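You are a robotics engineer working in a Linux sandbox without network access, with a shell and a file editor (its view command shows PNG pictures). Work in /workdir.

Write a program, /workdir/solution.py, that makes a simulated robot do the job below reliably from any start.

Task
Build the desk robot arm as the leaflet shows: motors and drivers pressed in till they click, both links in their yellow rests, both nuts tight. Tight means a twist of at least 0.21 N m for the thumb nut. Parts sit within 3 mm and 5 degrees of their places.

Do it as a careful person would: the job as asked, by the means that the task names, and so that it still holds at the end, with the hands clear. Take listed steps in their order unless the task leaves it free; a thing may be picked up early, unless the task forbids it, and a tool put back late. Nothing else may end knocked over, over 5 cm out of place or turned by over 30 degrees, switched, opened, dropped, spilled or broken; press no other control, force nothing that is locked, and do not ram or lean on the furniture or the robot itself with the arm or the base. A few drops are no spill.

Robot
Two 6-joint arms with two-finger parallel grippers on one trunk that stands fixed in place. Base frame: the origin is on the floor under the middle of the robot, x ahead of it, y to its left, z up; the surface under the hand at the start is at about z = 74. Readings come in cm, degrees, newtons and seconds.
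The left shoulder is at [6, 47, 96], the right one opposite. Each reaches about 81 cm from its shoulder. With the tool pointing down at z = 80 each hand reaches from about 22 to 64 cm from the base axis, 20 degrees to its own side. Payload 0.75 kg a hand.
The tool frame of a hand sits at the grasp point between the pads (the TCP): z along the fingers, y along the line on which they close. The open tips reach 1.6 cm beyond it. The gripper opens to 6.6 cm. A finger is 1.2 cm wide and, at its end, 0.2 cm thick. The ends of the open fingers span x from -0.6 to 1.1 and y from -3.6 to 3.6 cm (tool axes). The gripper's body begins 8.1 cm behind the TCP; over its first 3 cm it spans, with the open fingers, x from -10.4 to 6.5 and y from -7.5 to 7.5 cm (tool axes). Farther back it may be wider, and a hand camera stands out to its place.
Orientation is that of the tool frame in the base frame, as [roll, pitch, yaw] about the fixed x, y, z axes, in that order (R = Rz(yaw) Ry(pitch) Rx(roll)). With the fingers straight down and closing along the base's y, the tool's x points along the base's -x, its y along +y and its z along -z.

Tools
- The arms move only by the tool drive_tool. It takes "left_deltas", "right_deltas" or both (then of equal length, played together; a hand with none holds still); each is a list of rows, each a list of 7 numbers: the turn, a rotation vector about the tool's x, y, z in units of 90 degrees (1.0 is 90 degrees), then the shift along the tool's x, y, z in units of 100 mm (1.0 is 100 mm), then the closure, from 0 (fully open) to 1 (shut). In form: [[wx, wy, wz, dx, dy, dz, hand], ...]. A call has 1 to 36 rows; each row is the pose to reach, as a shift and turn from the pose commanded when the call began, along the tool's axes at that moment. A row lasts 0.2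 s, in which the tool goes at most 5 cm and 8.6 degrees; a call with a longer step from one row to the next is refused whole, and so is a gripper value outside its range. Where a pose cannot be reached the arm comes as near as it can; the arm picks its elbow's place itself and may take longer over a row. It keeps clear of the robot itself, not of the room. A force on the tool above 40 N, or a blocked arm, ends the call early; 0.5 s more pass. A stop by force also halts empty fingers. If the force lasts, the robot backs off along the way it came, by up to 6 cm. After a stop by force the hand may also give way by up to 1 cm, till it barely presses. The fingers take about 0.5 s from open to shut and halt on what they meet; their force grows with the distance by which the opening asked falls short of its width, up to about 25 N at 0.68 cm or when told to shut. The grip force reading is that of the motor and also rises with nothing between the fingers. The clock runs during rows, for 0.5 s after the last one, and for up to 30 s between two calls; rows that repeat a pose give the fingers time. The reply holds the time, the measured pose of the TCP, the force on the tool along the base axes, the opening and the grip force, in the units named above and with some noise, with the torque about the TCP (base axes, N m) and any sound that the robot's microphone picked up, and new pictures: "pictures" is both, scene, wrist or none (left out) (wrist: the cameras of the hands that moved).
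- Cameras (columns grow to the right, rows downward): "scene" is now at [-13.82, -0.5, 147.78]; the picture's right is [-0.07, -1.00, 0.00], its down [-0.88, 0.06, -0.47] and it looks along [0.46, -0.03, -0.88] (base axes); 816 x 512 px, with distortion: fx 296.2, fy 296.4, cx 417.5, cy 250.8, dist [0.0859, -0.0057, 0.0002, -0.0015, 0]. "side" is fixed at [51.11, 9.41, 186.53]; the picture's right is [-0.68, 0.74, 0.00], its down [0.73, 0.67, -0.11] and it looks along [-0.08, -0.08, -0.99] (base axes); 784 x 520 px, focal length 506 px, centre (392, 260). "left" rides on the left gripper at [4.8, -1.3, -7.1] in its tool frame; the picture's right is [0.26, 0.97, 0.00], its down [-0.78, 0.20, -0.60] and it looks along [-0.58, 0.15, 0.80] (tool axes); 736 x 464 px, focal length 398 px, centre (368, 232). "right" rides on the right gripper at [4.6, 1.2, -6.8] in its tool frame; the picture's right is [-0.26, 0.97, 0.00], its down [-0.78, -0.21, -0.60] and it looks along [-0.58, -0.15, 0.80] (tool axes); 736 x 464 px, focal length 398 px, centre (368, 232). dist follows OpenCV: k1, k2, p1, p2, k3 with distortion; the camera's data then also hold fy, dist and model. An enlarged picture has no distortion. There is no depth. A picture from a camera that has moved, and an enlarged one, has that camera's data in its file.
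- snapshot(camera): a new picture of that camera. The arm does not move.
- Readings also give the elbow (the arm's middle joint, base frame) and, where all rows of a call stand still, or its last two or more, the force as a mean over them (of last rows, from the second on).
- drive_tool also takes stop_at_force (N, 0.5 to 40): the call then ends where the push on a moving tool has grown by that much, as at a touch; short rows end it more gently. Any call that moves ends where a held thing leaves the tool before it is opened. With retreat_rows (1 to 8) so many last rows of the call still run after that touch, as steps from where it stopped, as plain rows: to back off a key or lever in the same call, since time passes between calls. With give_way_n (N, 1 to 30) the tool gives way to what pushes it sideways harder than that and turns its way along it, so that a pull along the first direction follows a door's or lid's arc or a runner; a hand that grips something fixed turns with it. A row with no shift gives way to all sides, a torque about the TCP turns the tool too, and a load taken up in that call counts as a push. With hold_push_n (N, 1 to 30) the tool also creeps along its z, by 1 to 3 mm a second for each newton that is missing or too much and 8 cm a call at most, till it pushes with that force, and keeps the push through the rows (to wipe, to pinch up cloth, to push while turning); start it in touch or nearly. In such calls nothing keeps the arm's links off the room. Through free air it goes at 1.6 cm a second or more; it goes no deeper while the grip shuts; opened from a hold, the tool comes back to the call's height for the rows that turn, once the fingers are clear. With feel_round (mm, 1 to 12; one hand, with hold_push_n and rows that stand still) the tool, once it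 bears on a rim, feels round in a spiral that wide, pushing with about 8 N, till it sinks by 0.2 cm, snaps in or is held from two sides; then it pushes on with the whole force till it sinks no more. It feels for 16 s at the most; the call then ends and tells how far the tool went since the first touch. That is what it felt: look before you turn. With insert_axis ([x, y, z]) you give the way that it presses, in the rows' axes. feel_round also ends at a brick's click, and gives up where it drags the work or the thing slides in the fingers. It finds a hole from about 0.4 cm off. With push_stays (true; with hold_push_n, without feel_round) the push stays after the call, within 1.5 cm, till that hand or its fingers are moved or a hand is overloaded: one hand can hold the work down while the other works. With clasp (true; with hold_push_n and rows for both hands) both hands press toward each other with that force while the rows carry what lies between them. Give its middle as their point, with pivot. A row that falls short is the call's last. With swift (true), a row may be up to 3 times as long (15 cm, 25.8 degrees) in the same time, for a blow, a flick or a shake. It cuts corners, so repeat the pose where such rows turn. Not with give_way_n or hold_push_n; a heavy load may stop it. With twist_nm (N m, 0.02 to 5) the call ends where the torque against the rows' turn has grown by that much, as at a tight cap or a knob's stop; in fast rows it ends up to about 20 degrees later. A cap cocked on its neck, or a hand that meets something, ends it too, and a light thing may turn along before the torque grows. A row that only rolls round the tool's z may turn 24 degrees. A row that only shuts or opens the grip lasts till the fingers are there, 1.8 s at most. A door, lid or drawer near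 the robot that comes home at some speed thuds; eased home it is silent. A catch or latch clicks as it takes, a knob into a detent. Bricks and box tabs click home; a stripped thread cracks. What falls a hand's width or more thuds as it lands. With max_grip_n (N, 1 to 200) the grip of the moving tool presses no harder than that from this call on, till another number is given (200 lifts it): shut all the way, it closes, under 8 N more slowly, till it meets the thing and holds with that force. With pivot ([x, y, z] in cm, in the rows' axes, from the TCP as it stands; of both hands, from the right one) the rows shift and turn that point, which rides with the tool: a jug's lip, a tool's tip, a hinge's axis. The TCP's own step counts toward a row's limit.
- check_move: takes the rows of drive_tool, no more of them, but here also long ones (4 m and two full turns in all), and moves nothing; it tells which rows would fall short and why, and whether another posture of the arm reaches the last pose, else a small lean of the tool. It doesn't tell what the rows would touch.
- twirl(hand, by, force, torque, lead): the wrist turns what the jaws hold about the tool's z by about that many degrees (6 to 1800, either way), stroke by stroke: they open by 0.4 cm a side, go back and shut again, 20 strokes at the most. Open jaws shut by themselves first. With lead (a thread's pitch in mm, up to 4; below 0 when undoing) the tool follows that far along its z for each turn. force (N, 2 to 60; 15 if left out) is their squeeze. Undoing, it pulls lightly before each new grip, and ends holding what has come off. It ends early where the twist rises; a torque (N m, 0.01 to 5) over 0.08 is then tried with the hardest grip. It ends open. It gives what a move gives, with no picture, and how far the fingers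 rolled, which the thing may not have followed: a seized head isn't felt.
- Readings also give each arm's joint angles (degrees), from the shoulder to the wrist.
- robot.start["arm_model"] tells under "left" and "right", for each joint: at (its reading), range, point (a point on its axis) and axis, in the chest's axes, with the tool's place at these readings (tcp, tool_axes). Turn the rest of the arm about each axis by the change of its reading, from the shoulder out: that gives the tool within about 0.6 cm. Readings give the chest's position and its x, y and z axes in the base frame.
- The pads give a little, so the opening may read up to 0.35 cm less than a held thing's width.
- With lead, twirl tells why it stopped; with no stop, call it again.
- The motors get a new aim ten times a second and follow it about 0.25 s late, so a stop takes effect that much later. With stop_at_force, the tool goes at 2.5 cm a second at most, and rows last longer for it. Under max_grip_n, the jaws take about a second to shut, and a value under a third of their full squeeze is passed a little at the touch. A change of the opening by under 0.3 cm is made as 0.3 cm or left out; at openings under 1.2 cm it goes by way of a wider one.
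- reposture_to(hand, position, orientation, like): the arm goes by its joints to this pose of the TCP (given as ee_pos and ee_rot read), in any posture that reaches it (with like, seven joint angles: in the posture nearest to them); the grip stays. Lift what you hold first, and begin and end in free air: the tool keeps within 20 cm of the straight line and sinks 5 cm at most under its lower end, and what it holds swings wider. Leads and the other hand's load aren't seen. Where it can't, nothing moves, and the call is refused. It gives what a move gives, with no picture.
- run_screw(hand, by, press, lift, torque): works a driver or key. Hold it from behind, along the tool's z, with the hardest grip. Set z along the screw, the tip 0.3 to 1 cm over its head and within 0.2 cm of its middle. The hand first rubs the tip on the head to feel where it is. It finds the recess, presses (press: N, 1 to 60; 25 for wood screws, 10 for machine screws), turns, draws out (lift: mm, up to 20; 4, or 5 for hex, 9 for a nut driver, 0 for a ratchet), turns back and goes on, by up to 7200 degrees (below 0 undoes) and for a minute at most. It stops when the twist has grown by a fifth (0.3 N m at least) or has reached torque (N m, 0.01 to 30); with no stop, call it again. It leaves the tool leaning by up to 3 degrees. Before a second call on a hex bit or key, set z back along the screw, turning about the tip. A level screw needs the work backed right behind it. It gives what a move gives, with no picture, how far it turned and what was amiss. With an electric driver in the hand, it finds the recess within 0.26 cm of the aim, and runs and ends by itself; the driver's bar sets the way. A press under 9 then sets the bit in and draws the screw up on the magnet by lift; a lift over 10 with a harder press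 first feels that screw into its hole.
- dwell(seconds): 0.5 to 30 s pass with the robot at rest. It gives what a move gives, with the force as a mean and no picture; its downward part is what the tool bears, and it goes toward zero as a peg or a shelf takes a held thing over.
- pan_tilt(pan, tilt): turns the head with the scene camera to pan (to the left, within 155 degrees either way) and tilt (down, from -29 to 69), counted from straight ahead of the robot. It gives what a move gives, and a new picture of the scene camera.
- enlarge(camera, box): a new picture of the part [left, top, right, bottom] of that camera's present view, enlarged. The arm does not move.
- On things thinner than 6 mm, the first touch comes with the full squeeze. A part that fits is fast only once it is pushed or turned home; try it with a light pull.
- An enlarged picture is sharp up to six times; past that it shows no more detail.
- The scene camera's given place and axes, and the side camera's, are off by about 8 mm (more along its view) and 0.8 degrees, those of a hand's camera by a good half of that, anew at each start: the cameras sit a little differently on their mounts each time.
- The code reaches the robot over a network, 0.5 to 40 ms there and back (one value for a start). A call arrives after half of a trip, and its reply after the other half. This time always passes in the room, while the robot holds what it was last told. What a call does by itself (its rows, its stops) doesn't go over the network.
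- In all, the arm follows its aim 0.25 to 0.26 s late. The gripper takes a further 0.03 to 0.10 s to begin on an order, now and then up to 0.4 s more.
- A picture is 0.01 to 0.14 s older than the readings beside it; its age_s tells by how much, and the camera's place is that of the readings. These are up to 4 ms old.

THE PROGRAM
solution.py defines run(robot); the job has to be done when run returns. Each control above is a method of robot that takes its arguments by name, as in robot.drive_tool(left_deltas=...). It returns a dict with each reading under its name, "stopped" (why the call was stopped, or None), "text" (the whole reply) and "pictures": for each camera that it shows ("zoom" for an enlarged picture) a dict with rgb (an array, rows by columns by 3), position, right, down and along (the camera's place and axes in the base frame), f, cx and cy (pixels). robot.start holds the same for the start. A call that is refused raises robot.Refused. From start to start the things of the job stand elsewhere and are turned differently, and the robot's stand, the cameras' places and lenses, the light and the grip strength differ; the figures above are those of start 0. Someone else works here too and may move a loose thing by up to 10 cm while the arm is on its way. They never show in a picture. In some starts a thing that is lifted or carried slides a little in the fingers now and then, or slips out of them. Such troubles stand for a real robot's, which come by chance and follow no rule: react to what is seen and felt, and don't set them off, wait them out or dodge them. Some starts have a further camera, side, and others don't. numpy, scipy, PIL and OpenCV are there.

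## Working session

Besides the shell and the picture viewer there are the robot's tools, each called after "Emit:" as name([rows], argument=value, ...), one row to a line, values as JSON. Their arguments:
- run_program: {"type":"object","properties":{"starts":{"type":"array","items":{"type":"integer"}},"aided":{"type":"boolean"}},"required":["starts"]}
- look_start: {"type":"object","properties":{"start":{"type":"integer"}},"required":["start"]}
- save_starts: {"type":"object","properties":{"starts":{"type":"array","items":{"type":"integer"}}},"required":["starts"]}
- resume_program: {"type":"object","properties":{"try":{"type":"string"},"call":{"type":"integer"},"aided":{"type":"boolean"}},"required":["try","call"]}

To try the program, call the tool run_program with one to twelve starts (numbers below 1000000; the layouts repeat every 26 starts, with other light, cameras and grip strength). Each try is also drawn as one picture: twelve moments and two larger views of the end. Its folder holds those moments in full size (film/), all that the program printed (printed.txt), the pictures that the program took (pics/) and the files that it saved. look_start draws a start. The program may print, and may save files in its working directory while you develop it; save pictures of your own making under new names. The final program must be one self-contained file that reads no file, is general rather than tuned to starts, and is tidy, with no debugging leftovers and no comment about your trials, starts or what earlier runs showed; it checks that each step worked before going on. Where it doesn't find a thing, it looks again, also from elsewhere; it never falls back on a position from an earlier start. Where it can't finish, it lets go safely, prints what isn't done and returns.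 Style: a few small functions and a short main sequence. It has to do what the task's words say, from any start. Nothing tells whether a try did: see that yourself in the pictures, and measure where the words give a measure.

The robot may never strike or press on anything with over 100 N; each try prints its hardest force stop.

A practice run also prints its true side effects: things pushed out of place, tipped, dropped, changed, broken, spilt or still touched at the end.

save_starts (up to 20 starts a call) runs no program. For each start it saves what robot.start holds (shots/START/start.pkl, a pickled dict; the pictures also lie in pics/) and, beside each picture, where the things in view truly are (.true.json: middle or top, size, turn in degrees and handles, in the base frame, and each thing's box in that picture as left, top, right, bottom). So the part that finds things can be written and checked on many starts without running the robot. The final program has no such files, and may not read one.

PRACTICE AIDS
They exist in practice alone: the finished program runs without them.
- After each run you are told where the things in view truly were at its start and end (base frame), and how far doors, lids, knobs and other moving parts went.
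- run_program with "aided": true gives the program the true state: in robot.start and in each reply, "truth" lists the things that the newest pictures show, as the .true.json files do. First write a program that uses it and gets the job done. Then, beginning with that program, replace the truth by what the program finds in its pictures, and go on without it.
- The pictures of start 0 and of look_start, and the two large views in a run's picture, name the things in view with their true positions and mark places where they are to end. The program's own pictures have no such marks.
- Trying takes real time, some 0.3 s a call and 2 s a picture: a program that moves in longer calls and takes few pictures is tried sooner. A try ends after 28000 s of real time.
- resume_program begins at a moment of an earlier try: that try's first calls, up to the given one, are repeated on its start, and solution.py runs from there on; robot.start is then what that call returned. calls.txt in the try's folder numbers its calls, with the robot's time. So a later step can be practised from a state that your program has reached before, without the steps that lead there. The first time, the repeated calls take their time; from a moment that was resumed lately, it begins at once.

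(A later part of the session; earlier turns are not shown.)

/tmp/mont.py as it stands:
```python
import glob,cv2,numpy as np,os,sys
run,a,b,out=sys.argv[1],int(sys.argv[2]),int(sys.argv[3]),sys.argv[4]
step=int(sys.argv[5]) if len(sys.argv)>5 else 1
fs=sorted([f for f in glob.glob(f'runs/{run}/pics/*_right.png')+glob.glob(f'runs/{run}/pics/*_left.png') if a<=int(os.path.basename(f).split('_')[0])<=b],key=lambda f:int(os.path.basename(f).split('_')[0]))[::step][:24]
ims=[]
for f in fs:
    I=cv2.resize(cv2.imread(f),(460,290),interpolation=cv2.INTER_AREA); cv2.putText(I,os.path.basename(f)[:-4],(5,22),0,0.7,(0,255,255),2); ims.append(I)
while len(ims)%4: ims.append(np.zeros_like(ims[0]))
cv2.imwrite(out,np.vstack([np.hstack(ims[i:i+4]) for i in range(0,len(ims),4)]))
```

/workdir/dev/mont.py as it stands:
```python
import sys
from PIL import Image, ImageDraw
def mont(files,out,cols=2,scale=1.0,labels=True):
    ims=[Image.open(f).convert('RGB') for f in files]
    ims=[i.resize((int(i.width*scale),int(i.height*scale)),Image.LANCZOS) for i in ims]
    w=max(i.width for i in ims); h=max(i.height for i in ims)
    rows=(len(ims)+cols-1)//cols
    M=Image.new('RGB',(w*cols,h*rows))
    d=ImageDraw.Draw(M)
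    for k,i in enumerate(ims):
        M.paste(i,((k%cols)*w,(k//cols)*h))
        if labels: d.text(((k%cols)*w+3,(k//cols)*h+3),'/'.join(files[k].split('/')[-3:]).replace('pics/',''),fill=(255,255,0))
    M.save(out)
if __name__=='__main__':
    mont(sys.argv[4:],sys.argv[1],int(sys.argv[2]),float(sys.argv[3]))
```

View /tmp/m1.png

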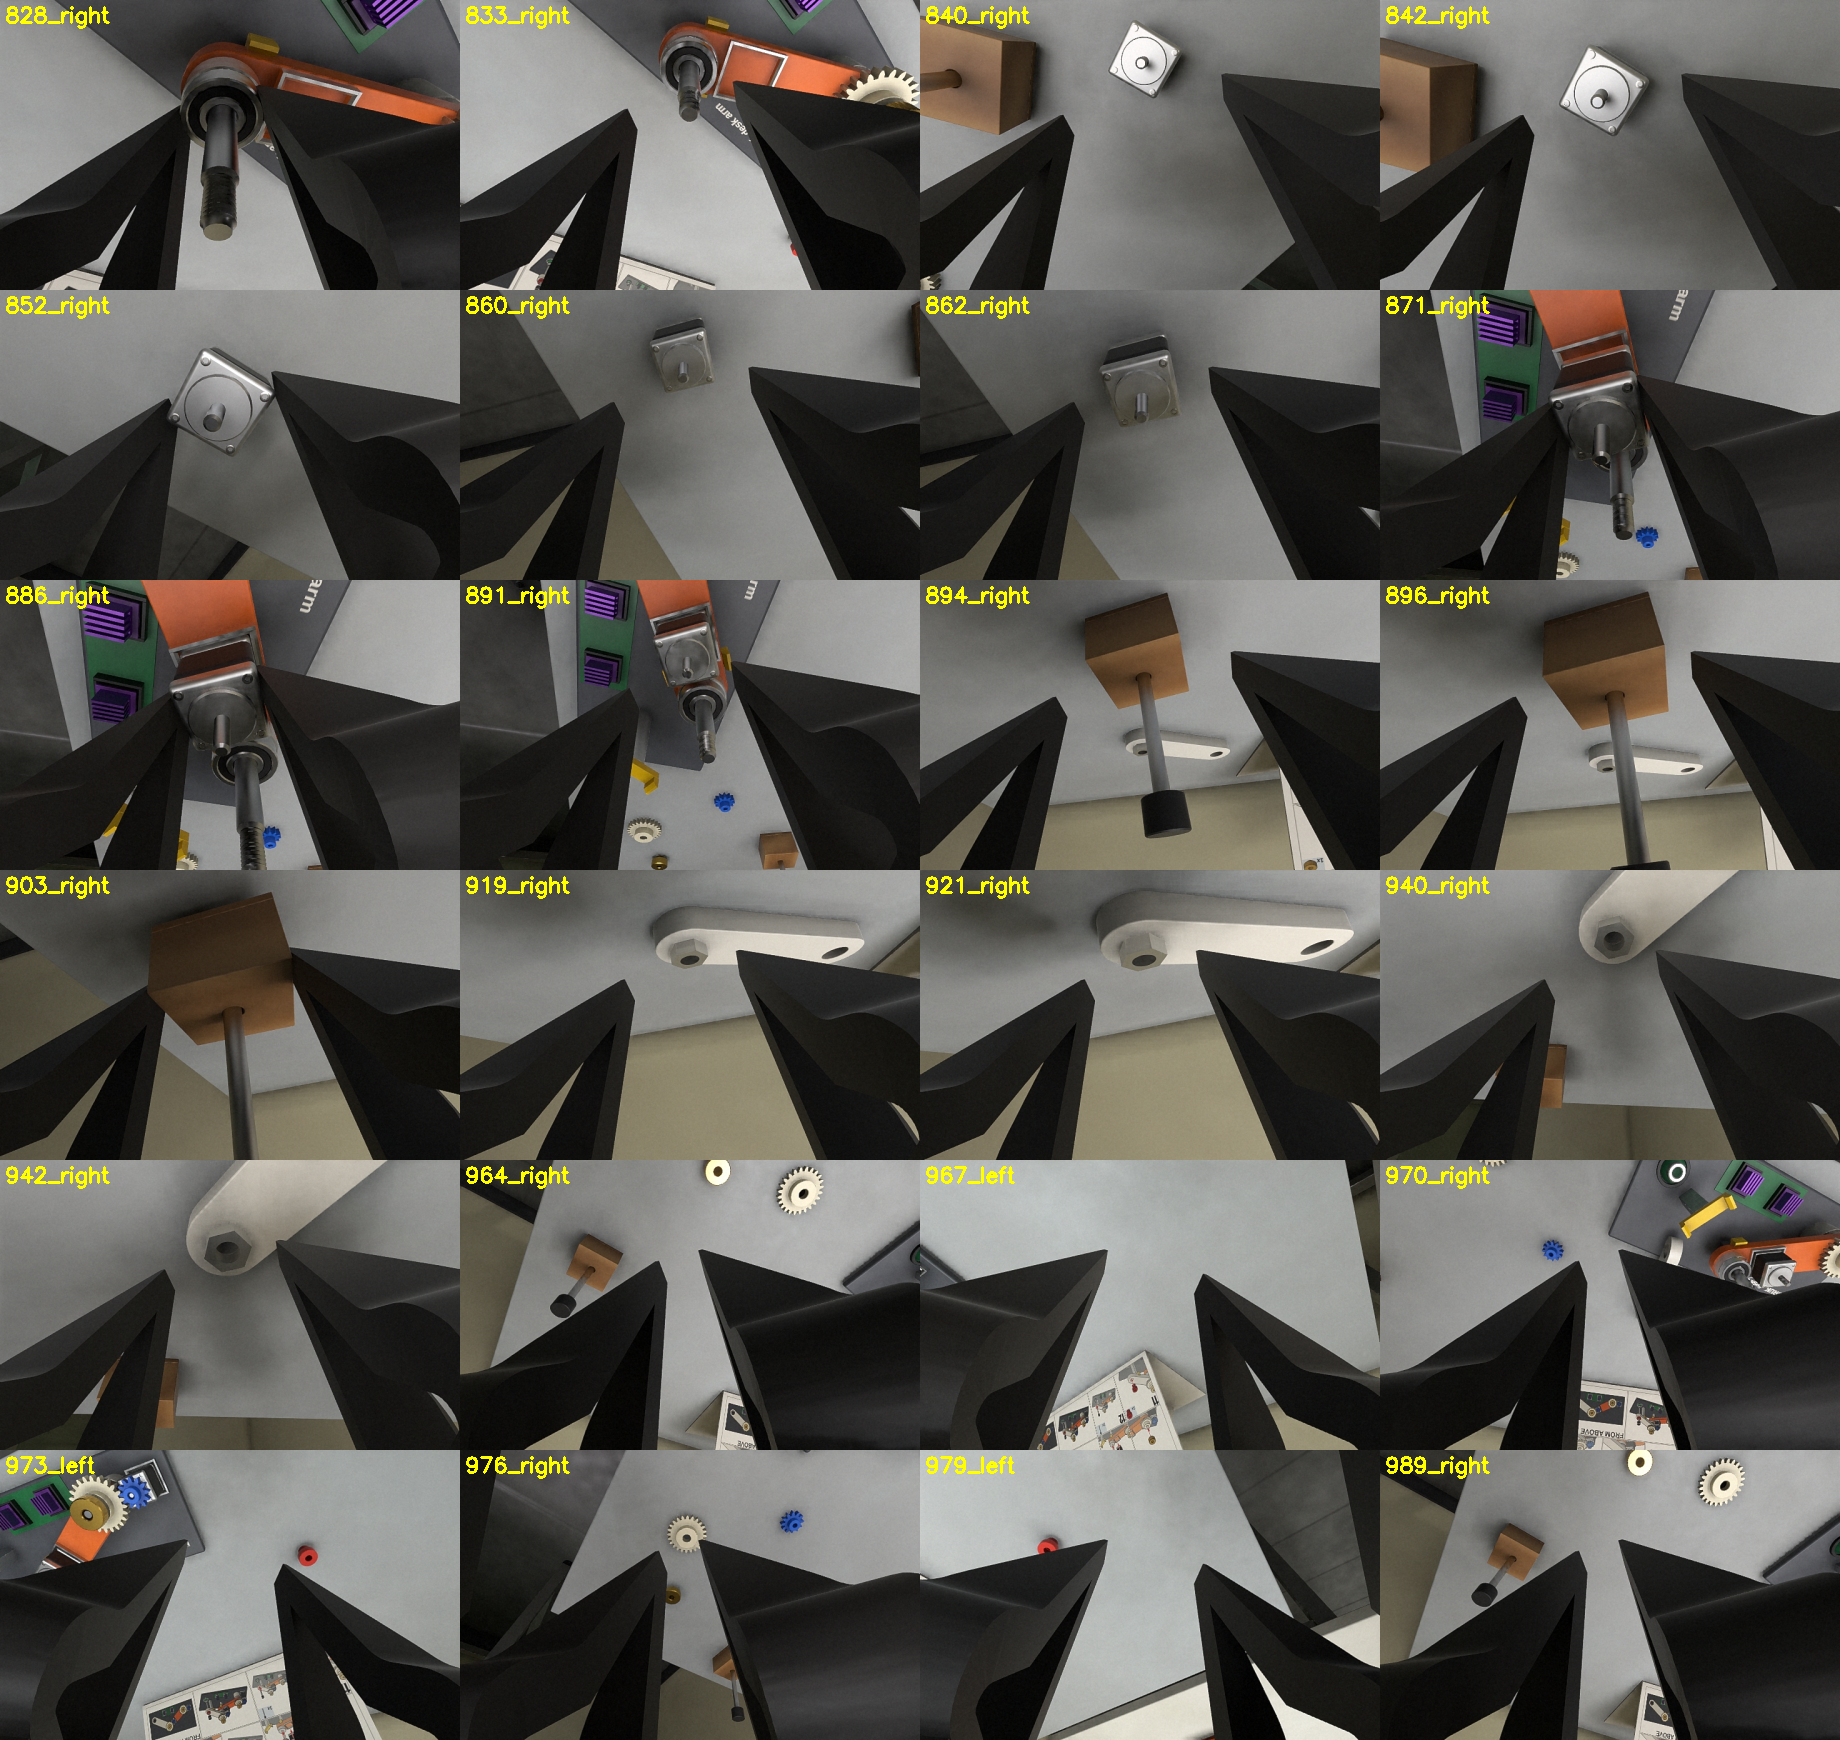

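```bash
cd /workdir; python3 /tmp/mont.py 036_start265 825 960 /tmp/m2.png; python3 /tmp/mont.py 036_start267 1480 2260 /tmp/m3.png 3; grep -A14 'take forearm' runs/035_*/log.txt runs/032_*/log.txt runs/034_*/log.txt | grep -E 'take forearm|AGAIN|load|HOP' | cut -c6-150
```

```text
035_start130/log.txt:838 1112 take forearm link right 0 [ 34.51 -27.66]
035_start130/log.txt-856 1132   load 0.76 82 [-0.01  0.01  0.08  0.15  0.33  0.15]
035_start130/log.txt-856 1132   HOP forearm link right 0 (0, 0) 47.05
035_start131/log.txt:1188 1560 take forearm link right 0 [ 47.48 -48.  ]
035_start131/log.txt-1202 1579   load 0.74 181 [-0.   -0.02  0.03  0.19  0.31  0.27]
035_start131/log.txt-1202 1579   HOP forearm link right 0 (0, 0) 64.05
035_start132/log.txt:908 1186 take forearm link right 16 [ 68.02 -39.32]
035_start132/log.txt-923 1208   load 0.70 135 [ 0.09  0.04 -0.11  1.24 16.18 -0.48]
035_start132/log.txt-928 1218   load 0.77 133 [-0.03  0.02  0.02 -0.97  0.57 -0.8 ]
035_start132/log.txt-933 1224 AGAIN the forearm link has swung round in the fingers
035_start132/log.txt:941 1228 take forearm link right 16 [ 68.32 -39.34]
035_start132/log.txt-958 1255   load 0.68 120 [-0.02  0.03 -0.09  0.32 11.54 -0.61]
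035_start132/log.txt-958 1255   HOP forearm link right 16 (0, 0) 22.68
035_start133/log.txt:853 1111 take forearm link right 8 [ 69.34 -25.91]
035_start133/log.txt-872 1136   load 0.87 135 [ 0.01 -0.    0.01  0.03  0.18 -0.14]
035_start133/log.txt:877 1142 take forearm link right 0 [ 62.49 -47.97]
035_start133/log.txt-895 1164   load 0.70 82 [ 0.02 -0.01 -0.04 -0.07  0.59 -0.29]
035_start133/log.txt-895 1164   HOP forearm link right 0 (0, 0) 46.25
035_start134/log.txt:837 1147 take forearm link right 0 [ 38.88 -43.56]
035_start134/log.txt-851 1167   load 0.68 160 [-0.03 -0.02 -0.03  0.2   0.28 -0.35]
035_start134/log.txt-851 1167   HOP forearm link right 0 (0, 0) 62.47
035_start138/log.txt:965 1296 take forearm link right 0 [ 56.5  -17.35]
035_start138/log.txt-978 1314   load 0.75 89 [ 0.03  0.04 -0.03  0.16  0.68 -0.06]
035_start138/log.txt-978 1314   HOP forearm link right 0 (0, 0) 46.49
035_start142/log.txt:930 1257 take forearm link right -16 [ 70.21 -34.45]
035_start142/log.txt-948 1281   load 0.85 110 [ 0.02  0.03  0.05 -0.22  0.32  0.38]
035_start142/log.txt-948 1281   HOP forearm link right -16 (0, 0) 39.18
035_start150/log.txt:47 85 take forearm link right 0 [ 47.   -31.61]
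035_start150/log.txt-61 115   load 0.98 66 [ 0.01 -0.02  0.02  0.03 -0.23 -0.33]
035_start150/log.txt-81 142   load 0.83 63 [-0.01 -0.02 -0.02 -0.08  0.03  0.  ]
035_start150/log.txt-96 167 AGAIN the nut slipped out of the fingers
035_start150/log.txt:951 1282 take forearm link right 0 [ 30.6  -47.88]
035_start150/log.txt-962 1298 AGAIN the forearm link slipped out of the fingers
035_start150/log.txt:973 1304 take forearm link right 0 [ 29.61 -40.87]
035_start150/log.txt-984 1321 AGAIN the forearm link slipped out of the fingers
035_start150/log.txt:995 1328 take forearm link right 0 [ 28.87 -40.21]
035_start150/log.txt-1006 1345 AGAIN the forearm link slipped out of the fingers
035_start150/log.txt:1017 1352 take forearm link right 0 [ 29.46 -36.66]
035_start150/log.txt-1029 1372   load 0.72 160 [-0.01 -0.03 -0.03  0.31  0.12  0.56]
035_start150/log.txt-1029 1372   HOP forearm link right 0 (0, 0) 64.58
035_start152/log.txt:1132 1491 take forearm link right 0 [ 50.53 -55.73]
035_start152/log.txt-1146 1510   load 0.84 105 [-0.07 -0.06  0.02 -0.33  3.26  0.49]
035_start152/log.txt-1146 1510   HOP forearm link right 0 (0, 0) 71.35
035_start154/log.txt:764 999 take forearm link right 40 [ 73.35 -31.34]
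035_start154/log.txt-775 1020 AGAIN the forearm link slipped out of the fingers
035_start154/log.txt:786 1028 take forearm link right 16 [ 67.39 -33.42]
035_start154/log.txt-803 1054   load 0.82 117 [-0.02  0.01 -0.05 -0.96 10.55  0.94]
035_start154/log.txt:808 1061 take forearm link right 0 [ 57.11 -35.61]
035_start154/log.txt-824 1084   load 0.77 81 [-0.05  0.03 -0.   -0.32  0.21 -0.48]
035_start154/log.txt-824 1084   HOP forearm link right 0 (0, 0) 39.72
035_start155/log.txt:984 1229 take forearm link right 0 [ 56.87 -22.83]
035_start155/log.txt-998 1249   load 0.74 80 [ 0.04  0.04 -0.02 -0.02  0.53  0.13]
035_start155/log.txt-998 1249   HOP forearm link right 0 (0, 0) 46.44
032_start13/log.txt:790 1056 take forearm link right 0 [ 58.53 -26.4 ]
032_start13/log.txt-803 1073   load 0.74 90 [-0.01  0.   -0.03  0.27  0.62 -0.28]
032_start13/log.txt-803 1073   HOP forearm link right 0 (0, 0) 44.31
032_start15/log.txt:908 1181 take forearm link right 0 [ 57.31 -22.82]
032_start15/log.txt-916 1195 AGAIN the forearm link is not where it was
032_start15/log.txt:925 1201 take forearm link right 0 [ 59.41 -29.77]
032_start15/log.txt-940 1230   load 0.83 95 [ 0.02 -0.04  0.07 -0.2  -0.17  0.06]
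032_start15/log.txt-940 1230   HOP forearm link right 0 (0, 0) 34.98
032_start16/log.txt:1020 1220 take forearm link right 0 [ 46.76 -48.57]
032_start16/log.txt-1035 1245   load 0.72 83 [ 0.04  0.03 -0.02  0.06  0.58  0.24]
032_start16/log.txt-1035 1245   HOP forearm link right 0 (0, 0) 46.76
032_start17/log.txt:795 1031 take forearm link right 0 [ 30.06 -45.26]
032_start17/log.txt-811 1058   load 0.81 85 [-0.03 -0.05  0.01  0.04 -0.02 -0.01]
032_start17/log.txt-811 1058   HOP forearm link right 0 (0, 0) 41.01
032_start19/log.txt:910 1209 take forearm link right 0 [ 50.76 -30.71]
032_start19/log.txt-924 1226   load 0.71 82 [-0.03 -0.05  0.04  0.01  0.29 -0.64]
032_start19/log.txt-924 1226   HOP forearm link right 0 (0, 0) 49.57
034_start48/log.txt:929 1266 take forearm link right 0 [ 50.39 -55.49]
034_start48/log.txt-947 1289   load 0.73 157 [-0.01 -0.07 -0.01  0.24  0.15  0.21]
034_start48/log.txt-947 1289   HOP forearm link right 0 (0, 0) 68.75
034_start49/log.txt:47 85 take forearm link right 0 [ 37.23 -28.35]
034_start49/log.txt-60 118   load 0.71 93 [-0.06  0.04  0.02  0.03 -0.04  0.74]
034_start49/log.txt-81 149   load 0.89 66 [ 0.03 -0.02 -0.02 -0.3   0.27  0.  ]
034_start49/log.txt-98 177   load 0.93 59 [-0.01  0.05  0.04  0.59 -0.59  0.  ]
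034_start49/log.txt:882 1262 take forearm link right 0 [ 53.99 -24.53]
034_start49/log.txt-896 1288   load 0.65 158 [ 0.04  0.03 -0.02  0.61  0.36 -0.58]
034_start49/log.txt-896 1288   HOP forearm link right 0 (0, 0) 63.28
```

View /tmp/m2.png

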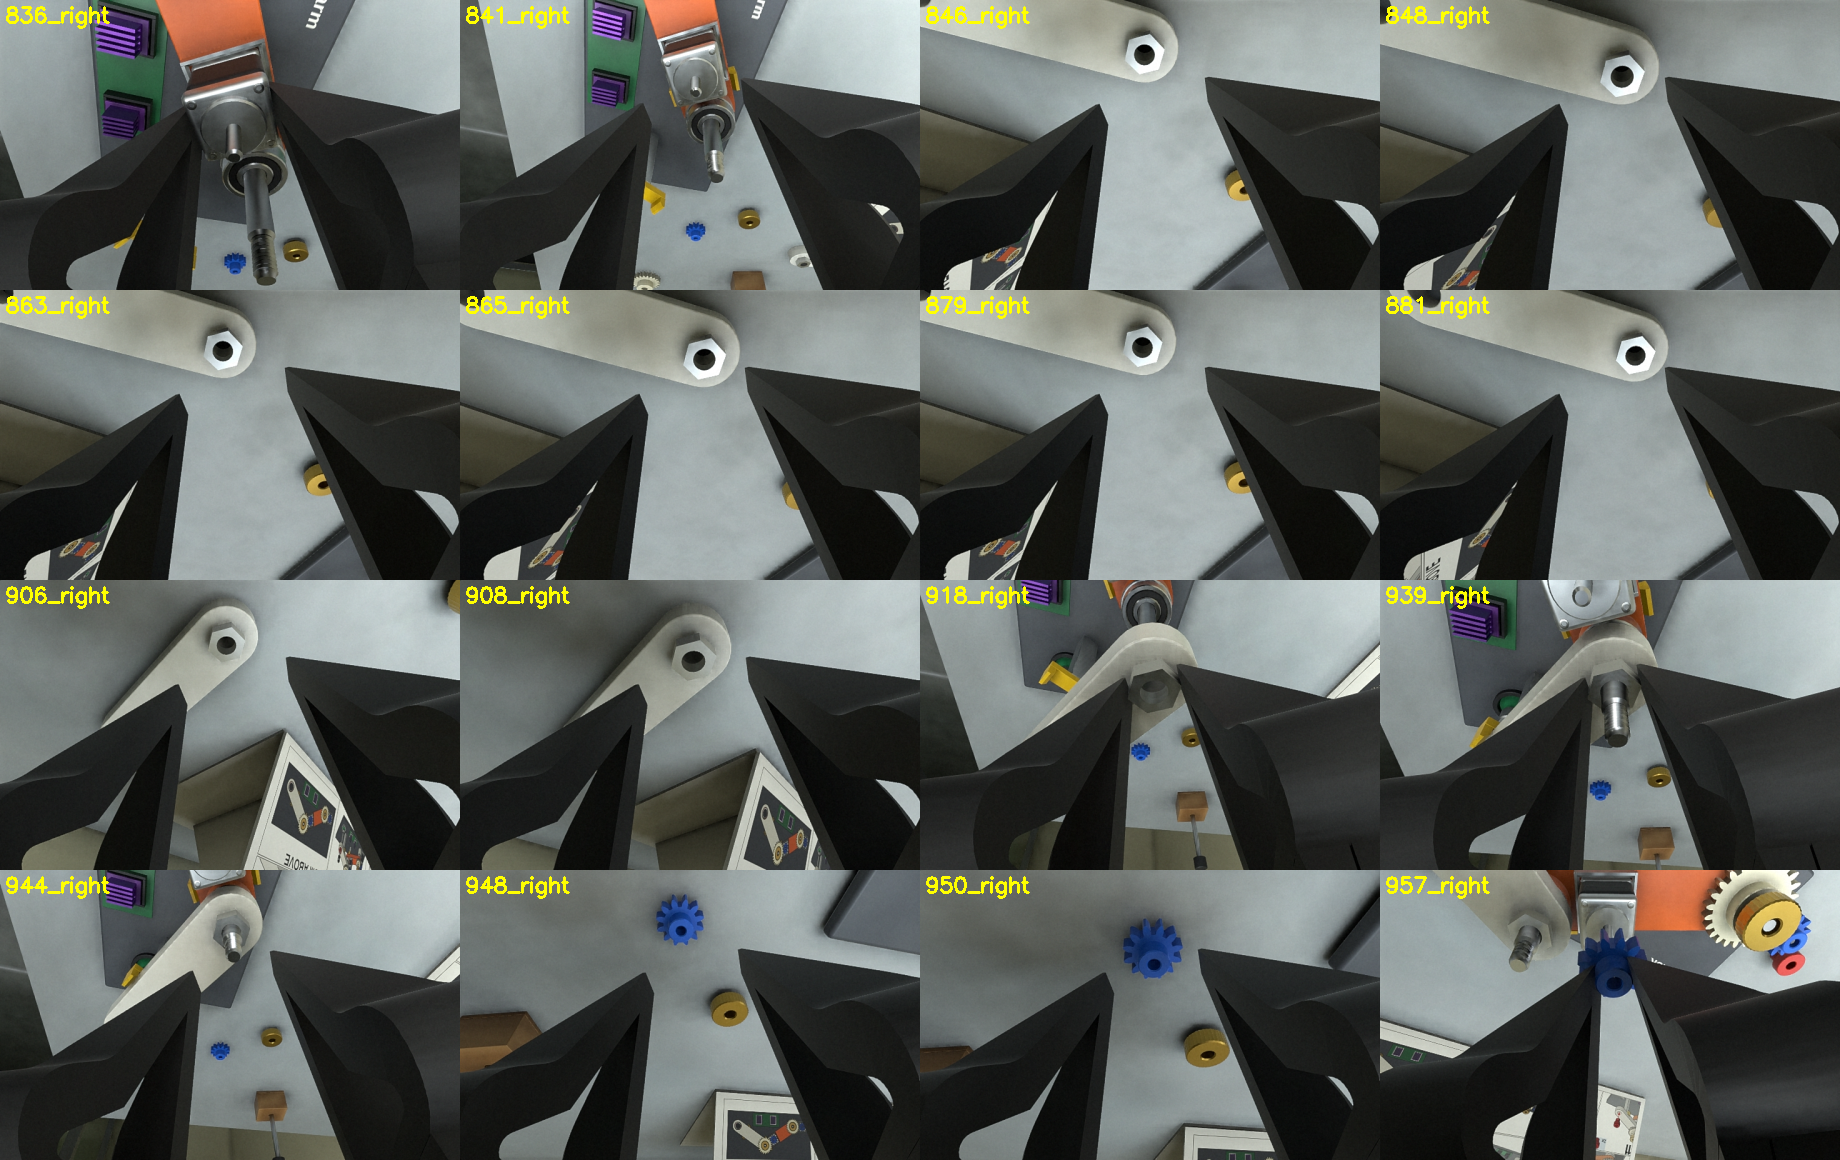

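View /tmp/m3.png

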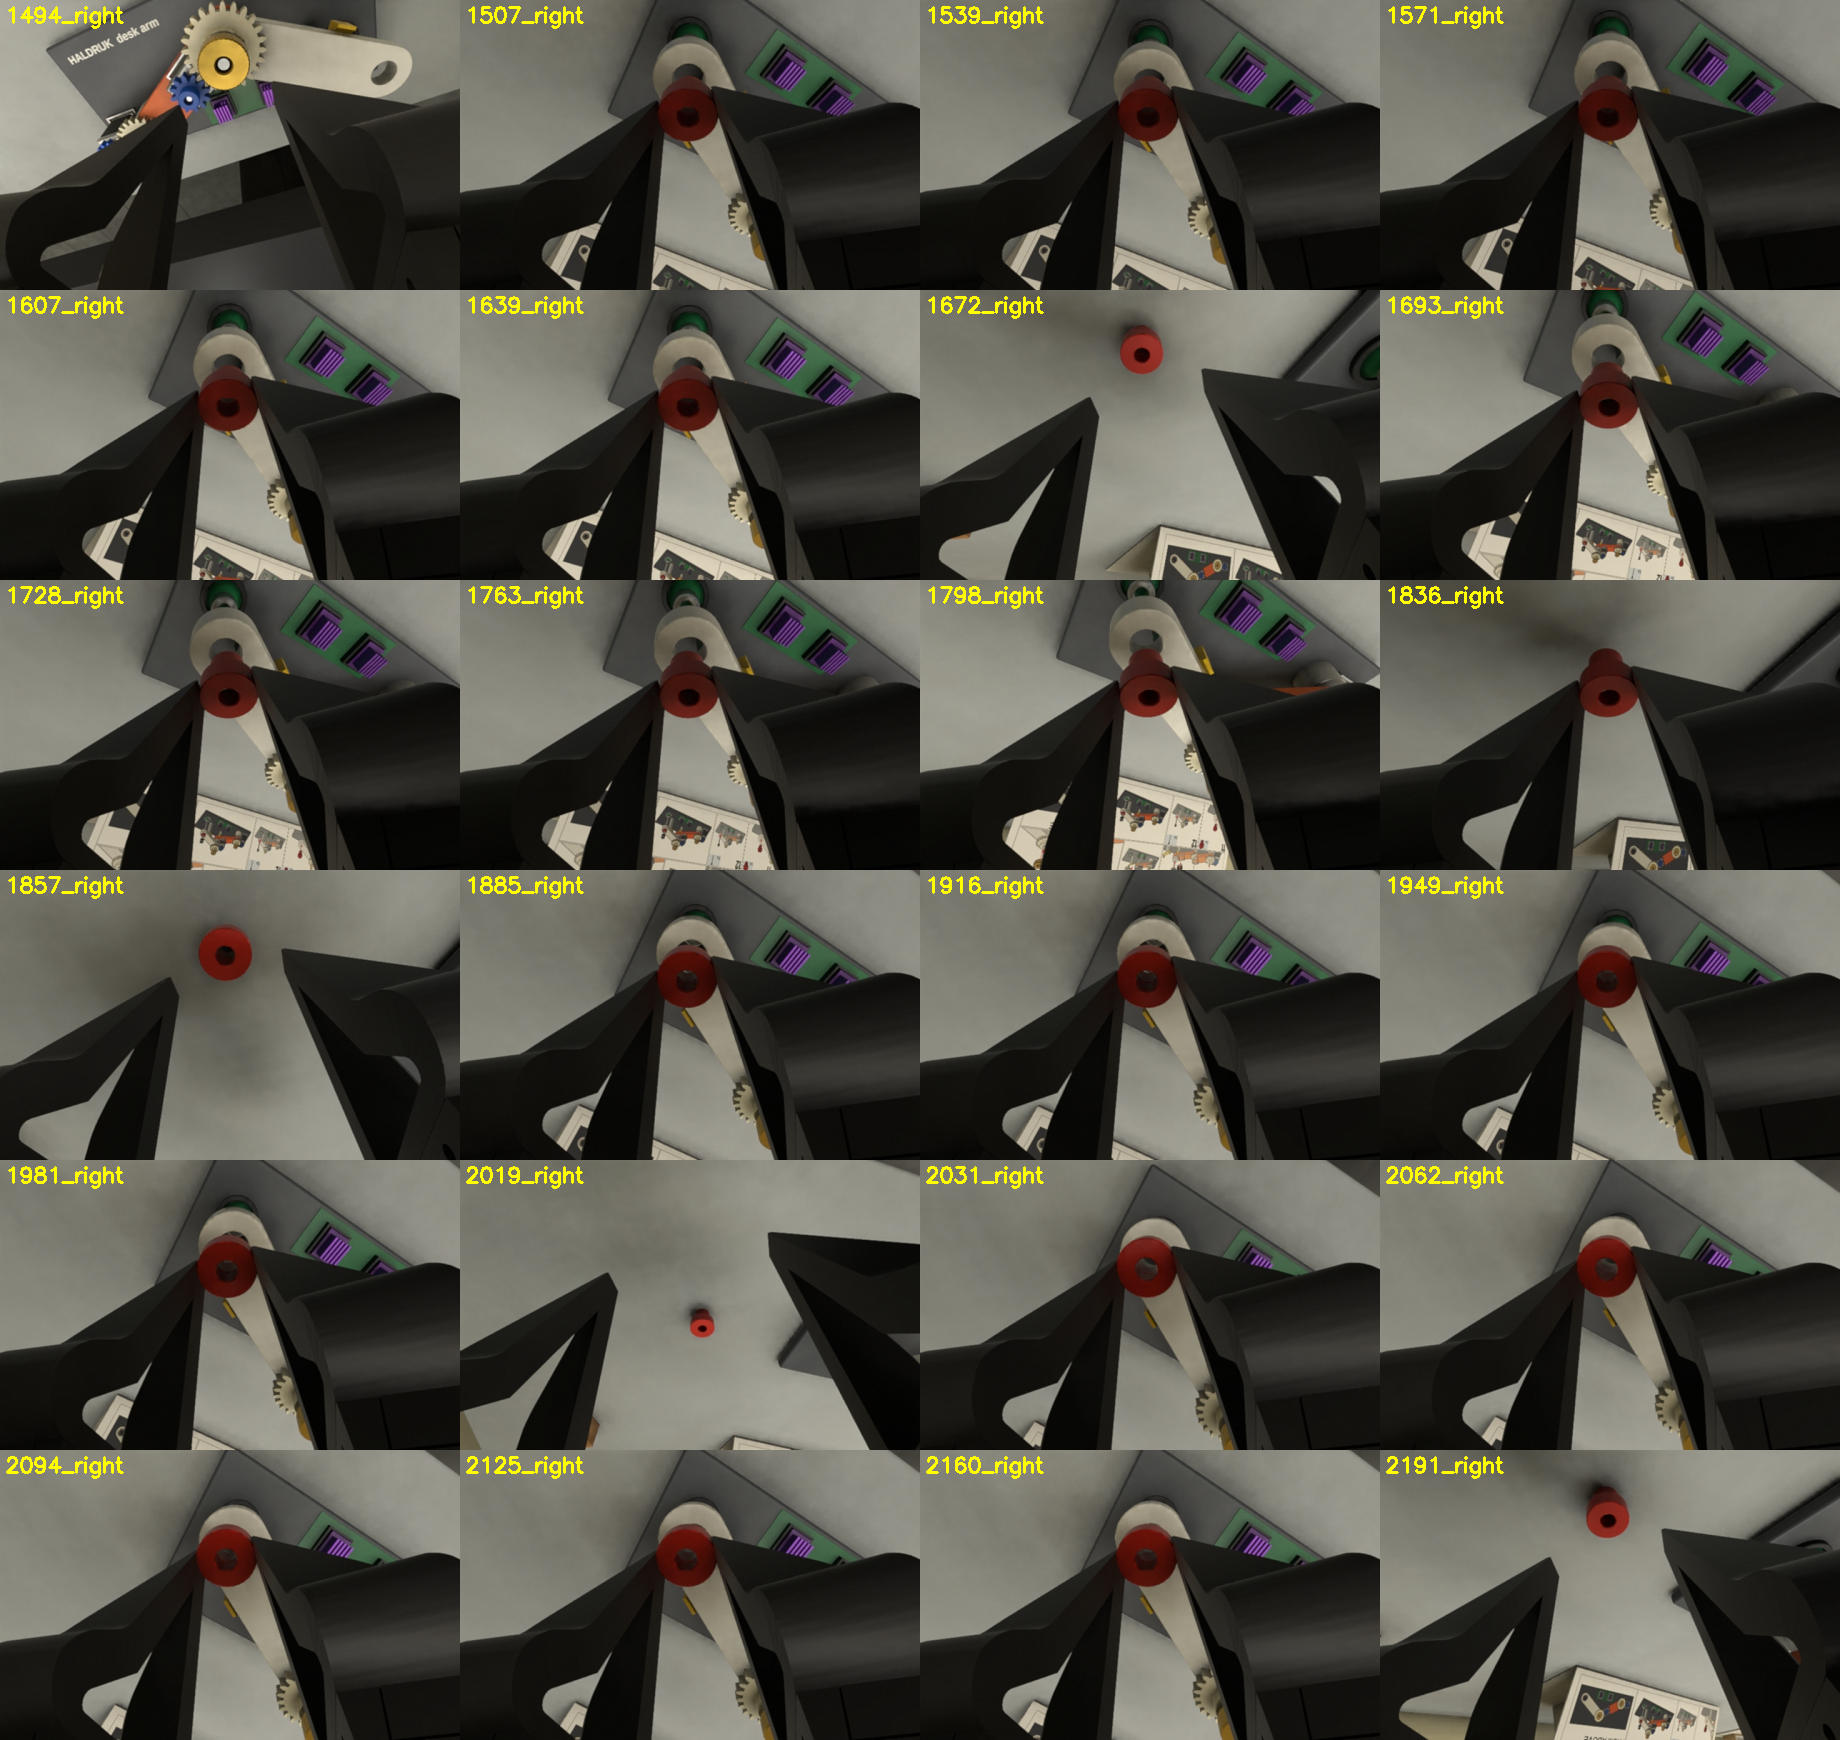

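```bash
cd /workdir; cat dev/lib.py; cat runs/036_start267/pics/1507_right.json; sed -n '1440,1475p' runs/036_start267/calls.txt | tr '\n' ';'; grep -n -A22 'HOP bush' runs/035_start154/log.txt | head -70 | cut -c1-170
```

```text
import glob,pickle,json,sys,os,time
for f in sorted(glob.glob('/workdir/src/*.py')): exec(compile(open(f).read(),f,'exec'))
np.set_printoptions(precision=2,suppress=True,linewidth=200)
from PIL import Image
class Fake:
    def __init__(s,n): s.start=pickle.load(open(f'/workdir/shots/{n}/start.pkl','rb'))
def overlay(view,shape,T,k=3,crop=True,R=2,flip=True):
    pts,uv,n=view.outline(shape,T)
    I=cv2.resize(np.clip(view.rgb,0,255).astype(np.uint8),None,fx=k,fy=k,interpolation=cv2.INTER_CUBIC)
    if len(uv)==0: return I[:200,:200]
    off,f=view.nearest_edges(uv,n,R)
    for p,g in zip(uv,f&(abs(off)<1)): cv2.circle(I,(int(p[0]*k-.5),int(p[1]*k-.5)),1,(0,255,255) if g else (255,0,255),-1)
    if crop:
        m=8 if crop is True else crop
        a=np.maximum((uv.min(0)-m)*k,0).astype(int); b=((uv.max(0)+m)*k).astype(int); I=I[a[1]:b[1],a[0]:b[0]]
    return np.ascontiguousarray(I[::-1,::-1]) if flip else I
def tile(ims,cols=2,out='/tmp/m.png',size=None,labels=None):
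    if size: ims=[cv2.resize(i,None,fx=min(size[0]/i.shape[1],size[1]/i.shape[0]),fy=min(size[0]/i.shape[1],size[1]/i.shape[0]),interpolation=cv2.INTER_AREA) for i in ims]
    w=max(i.shape[1] for i in ims); h=max(i.shape[0] for i in ims); M=np.zeros((h*((len(ims)+cols-1)//cols),w*cols,3),np.uint8)
    for k,i in enumerate(ims):
        M[k//cols*h:k//cols*h+i.shape[0],k%cols*w:k%cols*w+i.shape[1]]=i
        if labels: cv2.putText(M,str(labels[k]),(k%cols*w+3,k//cols*h+14),0,0.45,(255,255,0),1)
    Image.fromarray(M).save(out)
def stitch0(tiles):
    f,size,c=1150,(2100,900),np.array([1050,420.])
    out=np.zeros((size[1],size[0],3),np.uint8)
    for t in tiles:
        k=f/t['f']; M=np.array([[k,0,c[0]-k*t['cx']+(k-1)/2],[0,k,c[1]-k*t['cy']+(k-1)/2]])
        cv2.warpAffine(np.asarray(t['rgb']),M,size,out,cv2.INTER_CUBIC,cv2.BORDER_TRANSPARENT)
    return View(dict(rgb=out,f=f,cx=c[0],cy=c[1]),camera_pose(tiles[0]))
def note(*a): pass
def keep(*a): pass
def load_pic(p):
    d=json.load(open(p[:-4]+'.json')); d['rgb']=np.asarray(Image.open(p).convert('RGB')); return d
def survey_view(run,k=0):
    return stitch0([load_pic(p) for p in sorted(glob.glob(f'/workdir/runs/{run}/pics/*_zoom.png'))[6*k:6*k+6]])
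{"position": [29.71, -15.14, 95.29], "right": [-0.5318, 0.8465, -0.0268], "down": [0.6714, 0.4407, 0.5958], "along": [0.5162, 0.2988, -0.8026], "f": 398.1, "cx": 368.0, "cy": 232.0, "age_s": 0.037}1440 1876.4 s drive_tool;1441 1878.7 s drive_tool;1442 1879.4 s drive_tool;1443 1880.1 s drive_tool;1444 1881.2 s drive_tool;1445 1881.9 s drive_tool;1446 1882.6 s drive_tool;1447 1883.3 s drive_tool;1448 1884.1 s drive_tool;1449 1884.8 s drive_tool;1450 1885.5 s drive_tool;1451 1886.2 s drive_tool;1452 1887.2 s drive_tool;1453 1888.1 s drive_tool;1454 1888.8 s drive_tool;1455 1890.0 s drive_tool;1456 1890.7 s drive_tool;1457 1891.4 s drive_tool;1458 1892.2 s drive_tool;1459 1892.9 s drive_tool;1460 1893.6 s drive_tool;1461 1894.3 s drive_tool;1462 1895.3 s drive_tool;1463 1896.2 s drive_tool;1464 1896.9 s drive_tool;1465 1898.0 s drive_tool;1466 1898.7 s drive_tool;1467 1899.4 s drive_tool;1468 1900.1 s drive_tool;1469 1900.9 s drive_tool;1470 1901.6 s drive_tool;1471 1902.4 s drive_tool;1472 1903.1 s drive_tool;1473 1904.3 s drive_tool;1474 1905.2 s drive_tool;1475 1905.9 s drive_tool;550:1109 1447   HOP bush left -24 (0, 0) 26.32
551-1112 1450     land 0.65 [-0.08 -0.13  0.65] 1.40
552-1113 1451     land 0.50 [-0.07 -0.13  0.64] 0.60
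553-1114 1452     land 0.35 [ 0.04 -0.1   0.67] 2.10
554-1115 1452     land 0.20 [ 0.06 -0.04  0.39] 4.30
555-1116 1453     land 0.00 [ 0.08 -0.07  0.38] 5.30
556-1117 1454     land -0.20 [ 0.08 -0.16  0.38] 6.80
557-1118 1454   load 0.82 50 [ 0.01 -0.    0.   -0.   -0.8  -0.  ]
558-1118 1454   base 0.71 52 [ 0.11 -0.07  0.01]
559-1118 1454   part forearm link 0.62 41 [-0.01  0.    0.    0.   -0.02 -0.04]
560-1118 1454   PROBE bush left kin [ 0.08 -0.16  1.79] seen [ 0.11 -0.04  1.77] tilt 0.46 ahead [-0.2  -0.01]
561-1121 1457   load 0.94 53 [ 0.04  0.05 -0.19  0.01 -2.68 -0.  ]
562-1121 1457   base 0.71 59 [ 0.03 -0.02 -0.  ]
563-1121 1457   part forearm link 0.64 49 [-0.02 -0.    0.    0.   -0.01  0.03]
564:1121 1457   HOP bush left -24 (0, 0) 37.26
565-1124 1460     land 0.65 [-0.16  0.03  0.65] 0.80
566-1125 1461     land 0.50 [-0.02 -0.    0.71] 1.30
567-1126 1461     land 0.30 [-0.03 -0.04  0.35] 1.30
568-1127 1462     land 0.10 [-0.01 -0.09  0.21] 1.80
569-1128 1463     land -0.10 [ 0.03 -0.22  0.2 ] 2.10
570-1129 1463     land -0.30 [ 0.08 -0.25  0.2 ] 5.80
571-1130 1464     land -0.50 [ 0.16 -0.32  0.2 ] 9.50
572-1131 1465   load 0.96 54 [-0.17 -0.04  0.28  0.09 -1.36  0.  ]
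573-1131 1465   base 0.70 46 [ 0.03 -0.01  0.01]
574-1131 1465   part forearm link 0.60 36 [ 0.   -0.01  0.01  0.   -0.02  0.07]
575-1131 1465   PROBE bush left kin [ 0.17 -0.3   1.6 ] seen [ 0.27 -0.35  1.86] tilt 0.81 ahead [-0.17 -0.04]
576-1134 1468   load 0.92 48 [-0.21 -0.03  0.22  0.17  2.64 -0.  ]
577-1134 1468   base 0.70 53 [-0.07  0.06  0.  ]
578-1134 1468   part forearm link 0.70 45 [-0.   -0.01  0.   -0.   -0.01  0.07]
579:1134 1468   HOP bush left -24 (1, 0) 40.68
580-1137 1471     land 0.46 [0.03 0.05 0.46] 1.20
581-1138 1472     land 0.31 [ 0.04 -0.03  0.48] 1.40
582-1139 1472     land 0.11 [ 0.04 -0.01  0.12] 0.50
583-1140 1473     land -0.09 [ 0.06 -0.04 -0.09] 1.60
584-1141 1474     land -0.29 [ 0.07 -0.05 -0.12] 2.70
585-1142 1475     land -0.49 [-0.   -0.02 -0.51] 0.50
586-1143 1476     low 0.44 [ 0.05 -0.02  0.5 ] [6.0, -13.1, -1.2]
587-1144 1477     low -0.01 [ 0.11 -0.11  0.41] [1.7, -6.7, 9.9]
588-1145 1478     low -0.46 [ 0.14 -0.14  0.41] [-3.2, 9.9, 4.4]
589-1147 1485     jiggled [ 0.14 -0.11  0.42] -0.66
590-1148 1486     low -0.03 [ 0.12 -0.13  0.4 ] [0.4, 1.4, -2.7]
591-1149 1486     low -0.48 [ 0.16 -0.18  0.36] [-2.1, -1.6, 13.3]
592-1150 1487   load 0.90 48 [ 0.01 -0.    0.05  0.15 -0.06 -0.  ]
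593-1150 1487   base 0.60 46 [ 0.13 -0.13  0.  ]
594-1150 1487   part forearm link 0.64 36 [-0.   -0.    0.    0.   -0.01  0.  ]
595-1150 1487   PROBE bush left kin [ 0.08 -0.2   0.36] seen [ 0.09 -0.03  0.42] tilt 0.97 ahead [-0.21 -0.02]
596-1153 1491   load 0.92 48 [0.01 0.   0.06 0.15 0.04 0.  ]
597-1153 1491   base 0.62 58 [0.03 0.02 0.  ]
598-1153 1491   part forearm link 0.72 49 [-0.   -0.01  0.   -0.   -0.01  0.04]
599:1153 1491   HOP bush left -24 (-1, 0) 37.12
600-1156 1493     land 0.40 [-0.15 -0.01  0.4 ] -1.00
601-1157 1494     land 0.25 [-0.18 -0.    0.32] 0.30
602-1158 1494     land 0.20 [-0.15 -0.01  0.26] 1.10
603-1159 1495     land 0.20 [-0.05 -0.03  0.2 ] 2.20
604-1160 1496     land 0.00 [-0.03 -0.12  0.23] 2.70
605-1161 1497     land -0.20 [-0.06 -0.05 -0.37] 2.10
606-1162 1498     low 0.58 [-0.13 -0.02  0.94] [1.9, -6.4, 0.6]
607-1163 1499     low 0.13 [-0.19 -0.08  0.46] [-0.1, 2.0, 4.4]
608-1164 1500     low -0.32 [-0.14 -0.16  0.45] [-0.7, -0.3, 6.5]
609-1166 1506     jiggled [-0.1  -0.1   0.43] 0.09
610-1167 1508     low -0.02 [-0.06 -0.12  0.43] [4.4, -11.5, 1.0]
611-1168 1508     low -0.47 [-0.07 -0.17  0.41] [-0.2, -2.0, 10.4]
612-1169 1509   load 0.88 47 [ 0.01 -0.    0.02  0.11 -0.12 -0.  ]
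613-1169 1509   base 0.72 46 [ 0.11 -0.15  0.  ]
614-1169 1509   part forearm link 0.64 36 [-0.   -0.    0.   -0.   -0.01 -0.  ]
615-1169 1509   PROBE bush left kin [ 0.03 -0.17  0.42] seen [ 0.06 -0.04  0.42] tilt 0.58 ahead [-0.21 -0.01]
616-1172 1513   load 0.88 47 [ 0.01 -0.   -0.    0.1  -0.06 -0.  ]
617-1172 1513   base 0.63 59 [ 0.03 -0.08  0.  ]
618-1172 1513   part forearm link 0.68 50 [-0.    0.    0.    0.   -0.01 -0.02]
619:1172 1513   HOP bush left -24 (0, 1) 37.13
```

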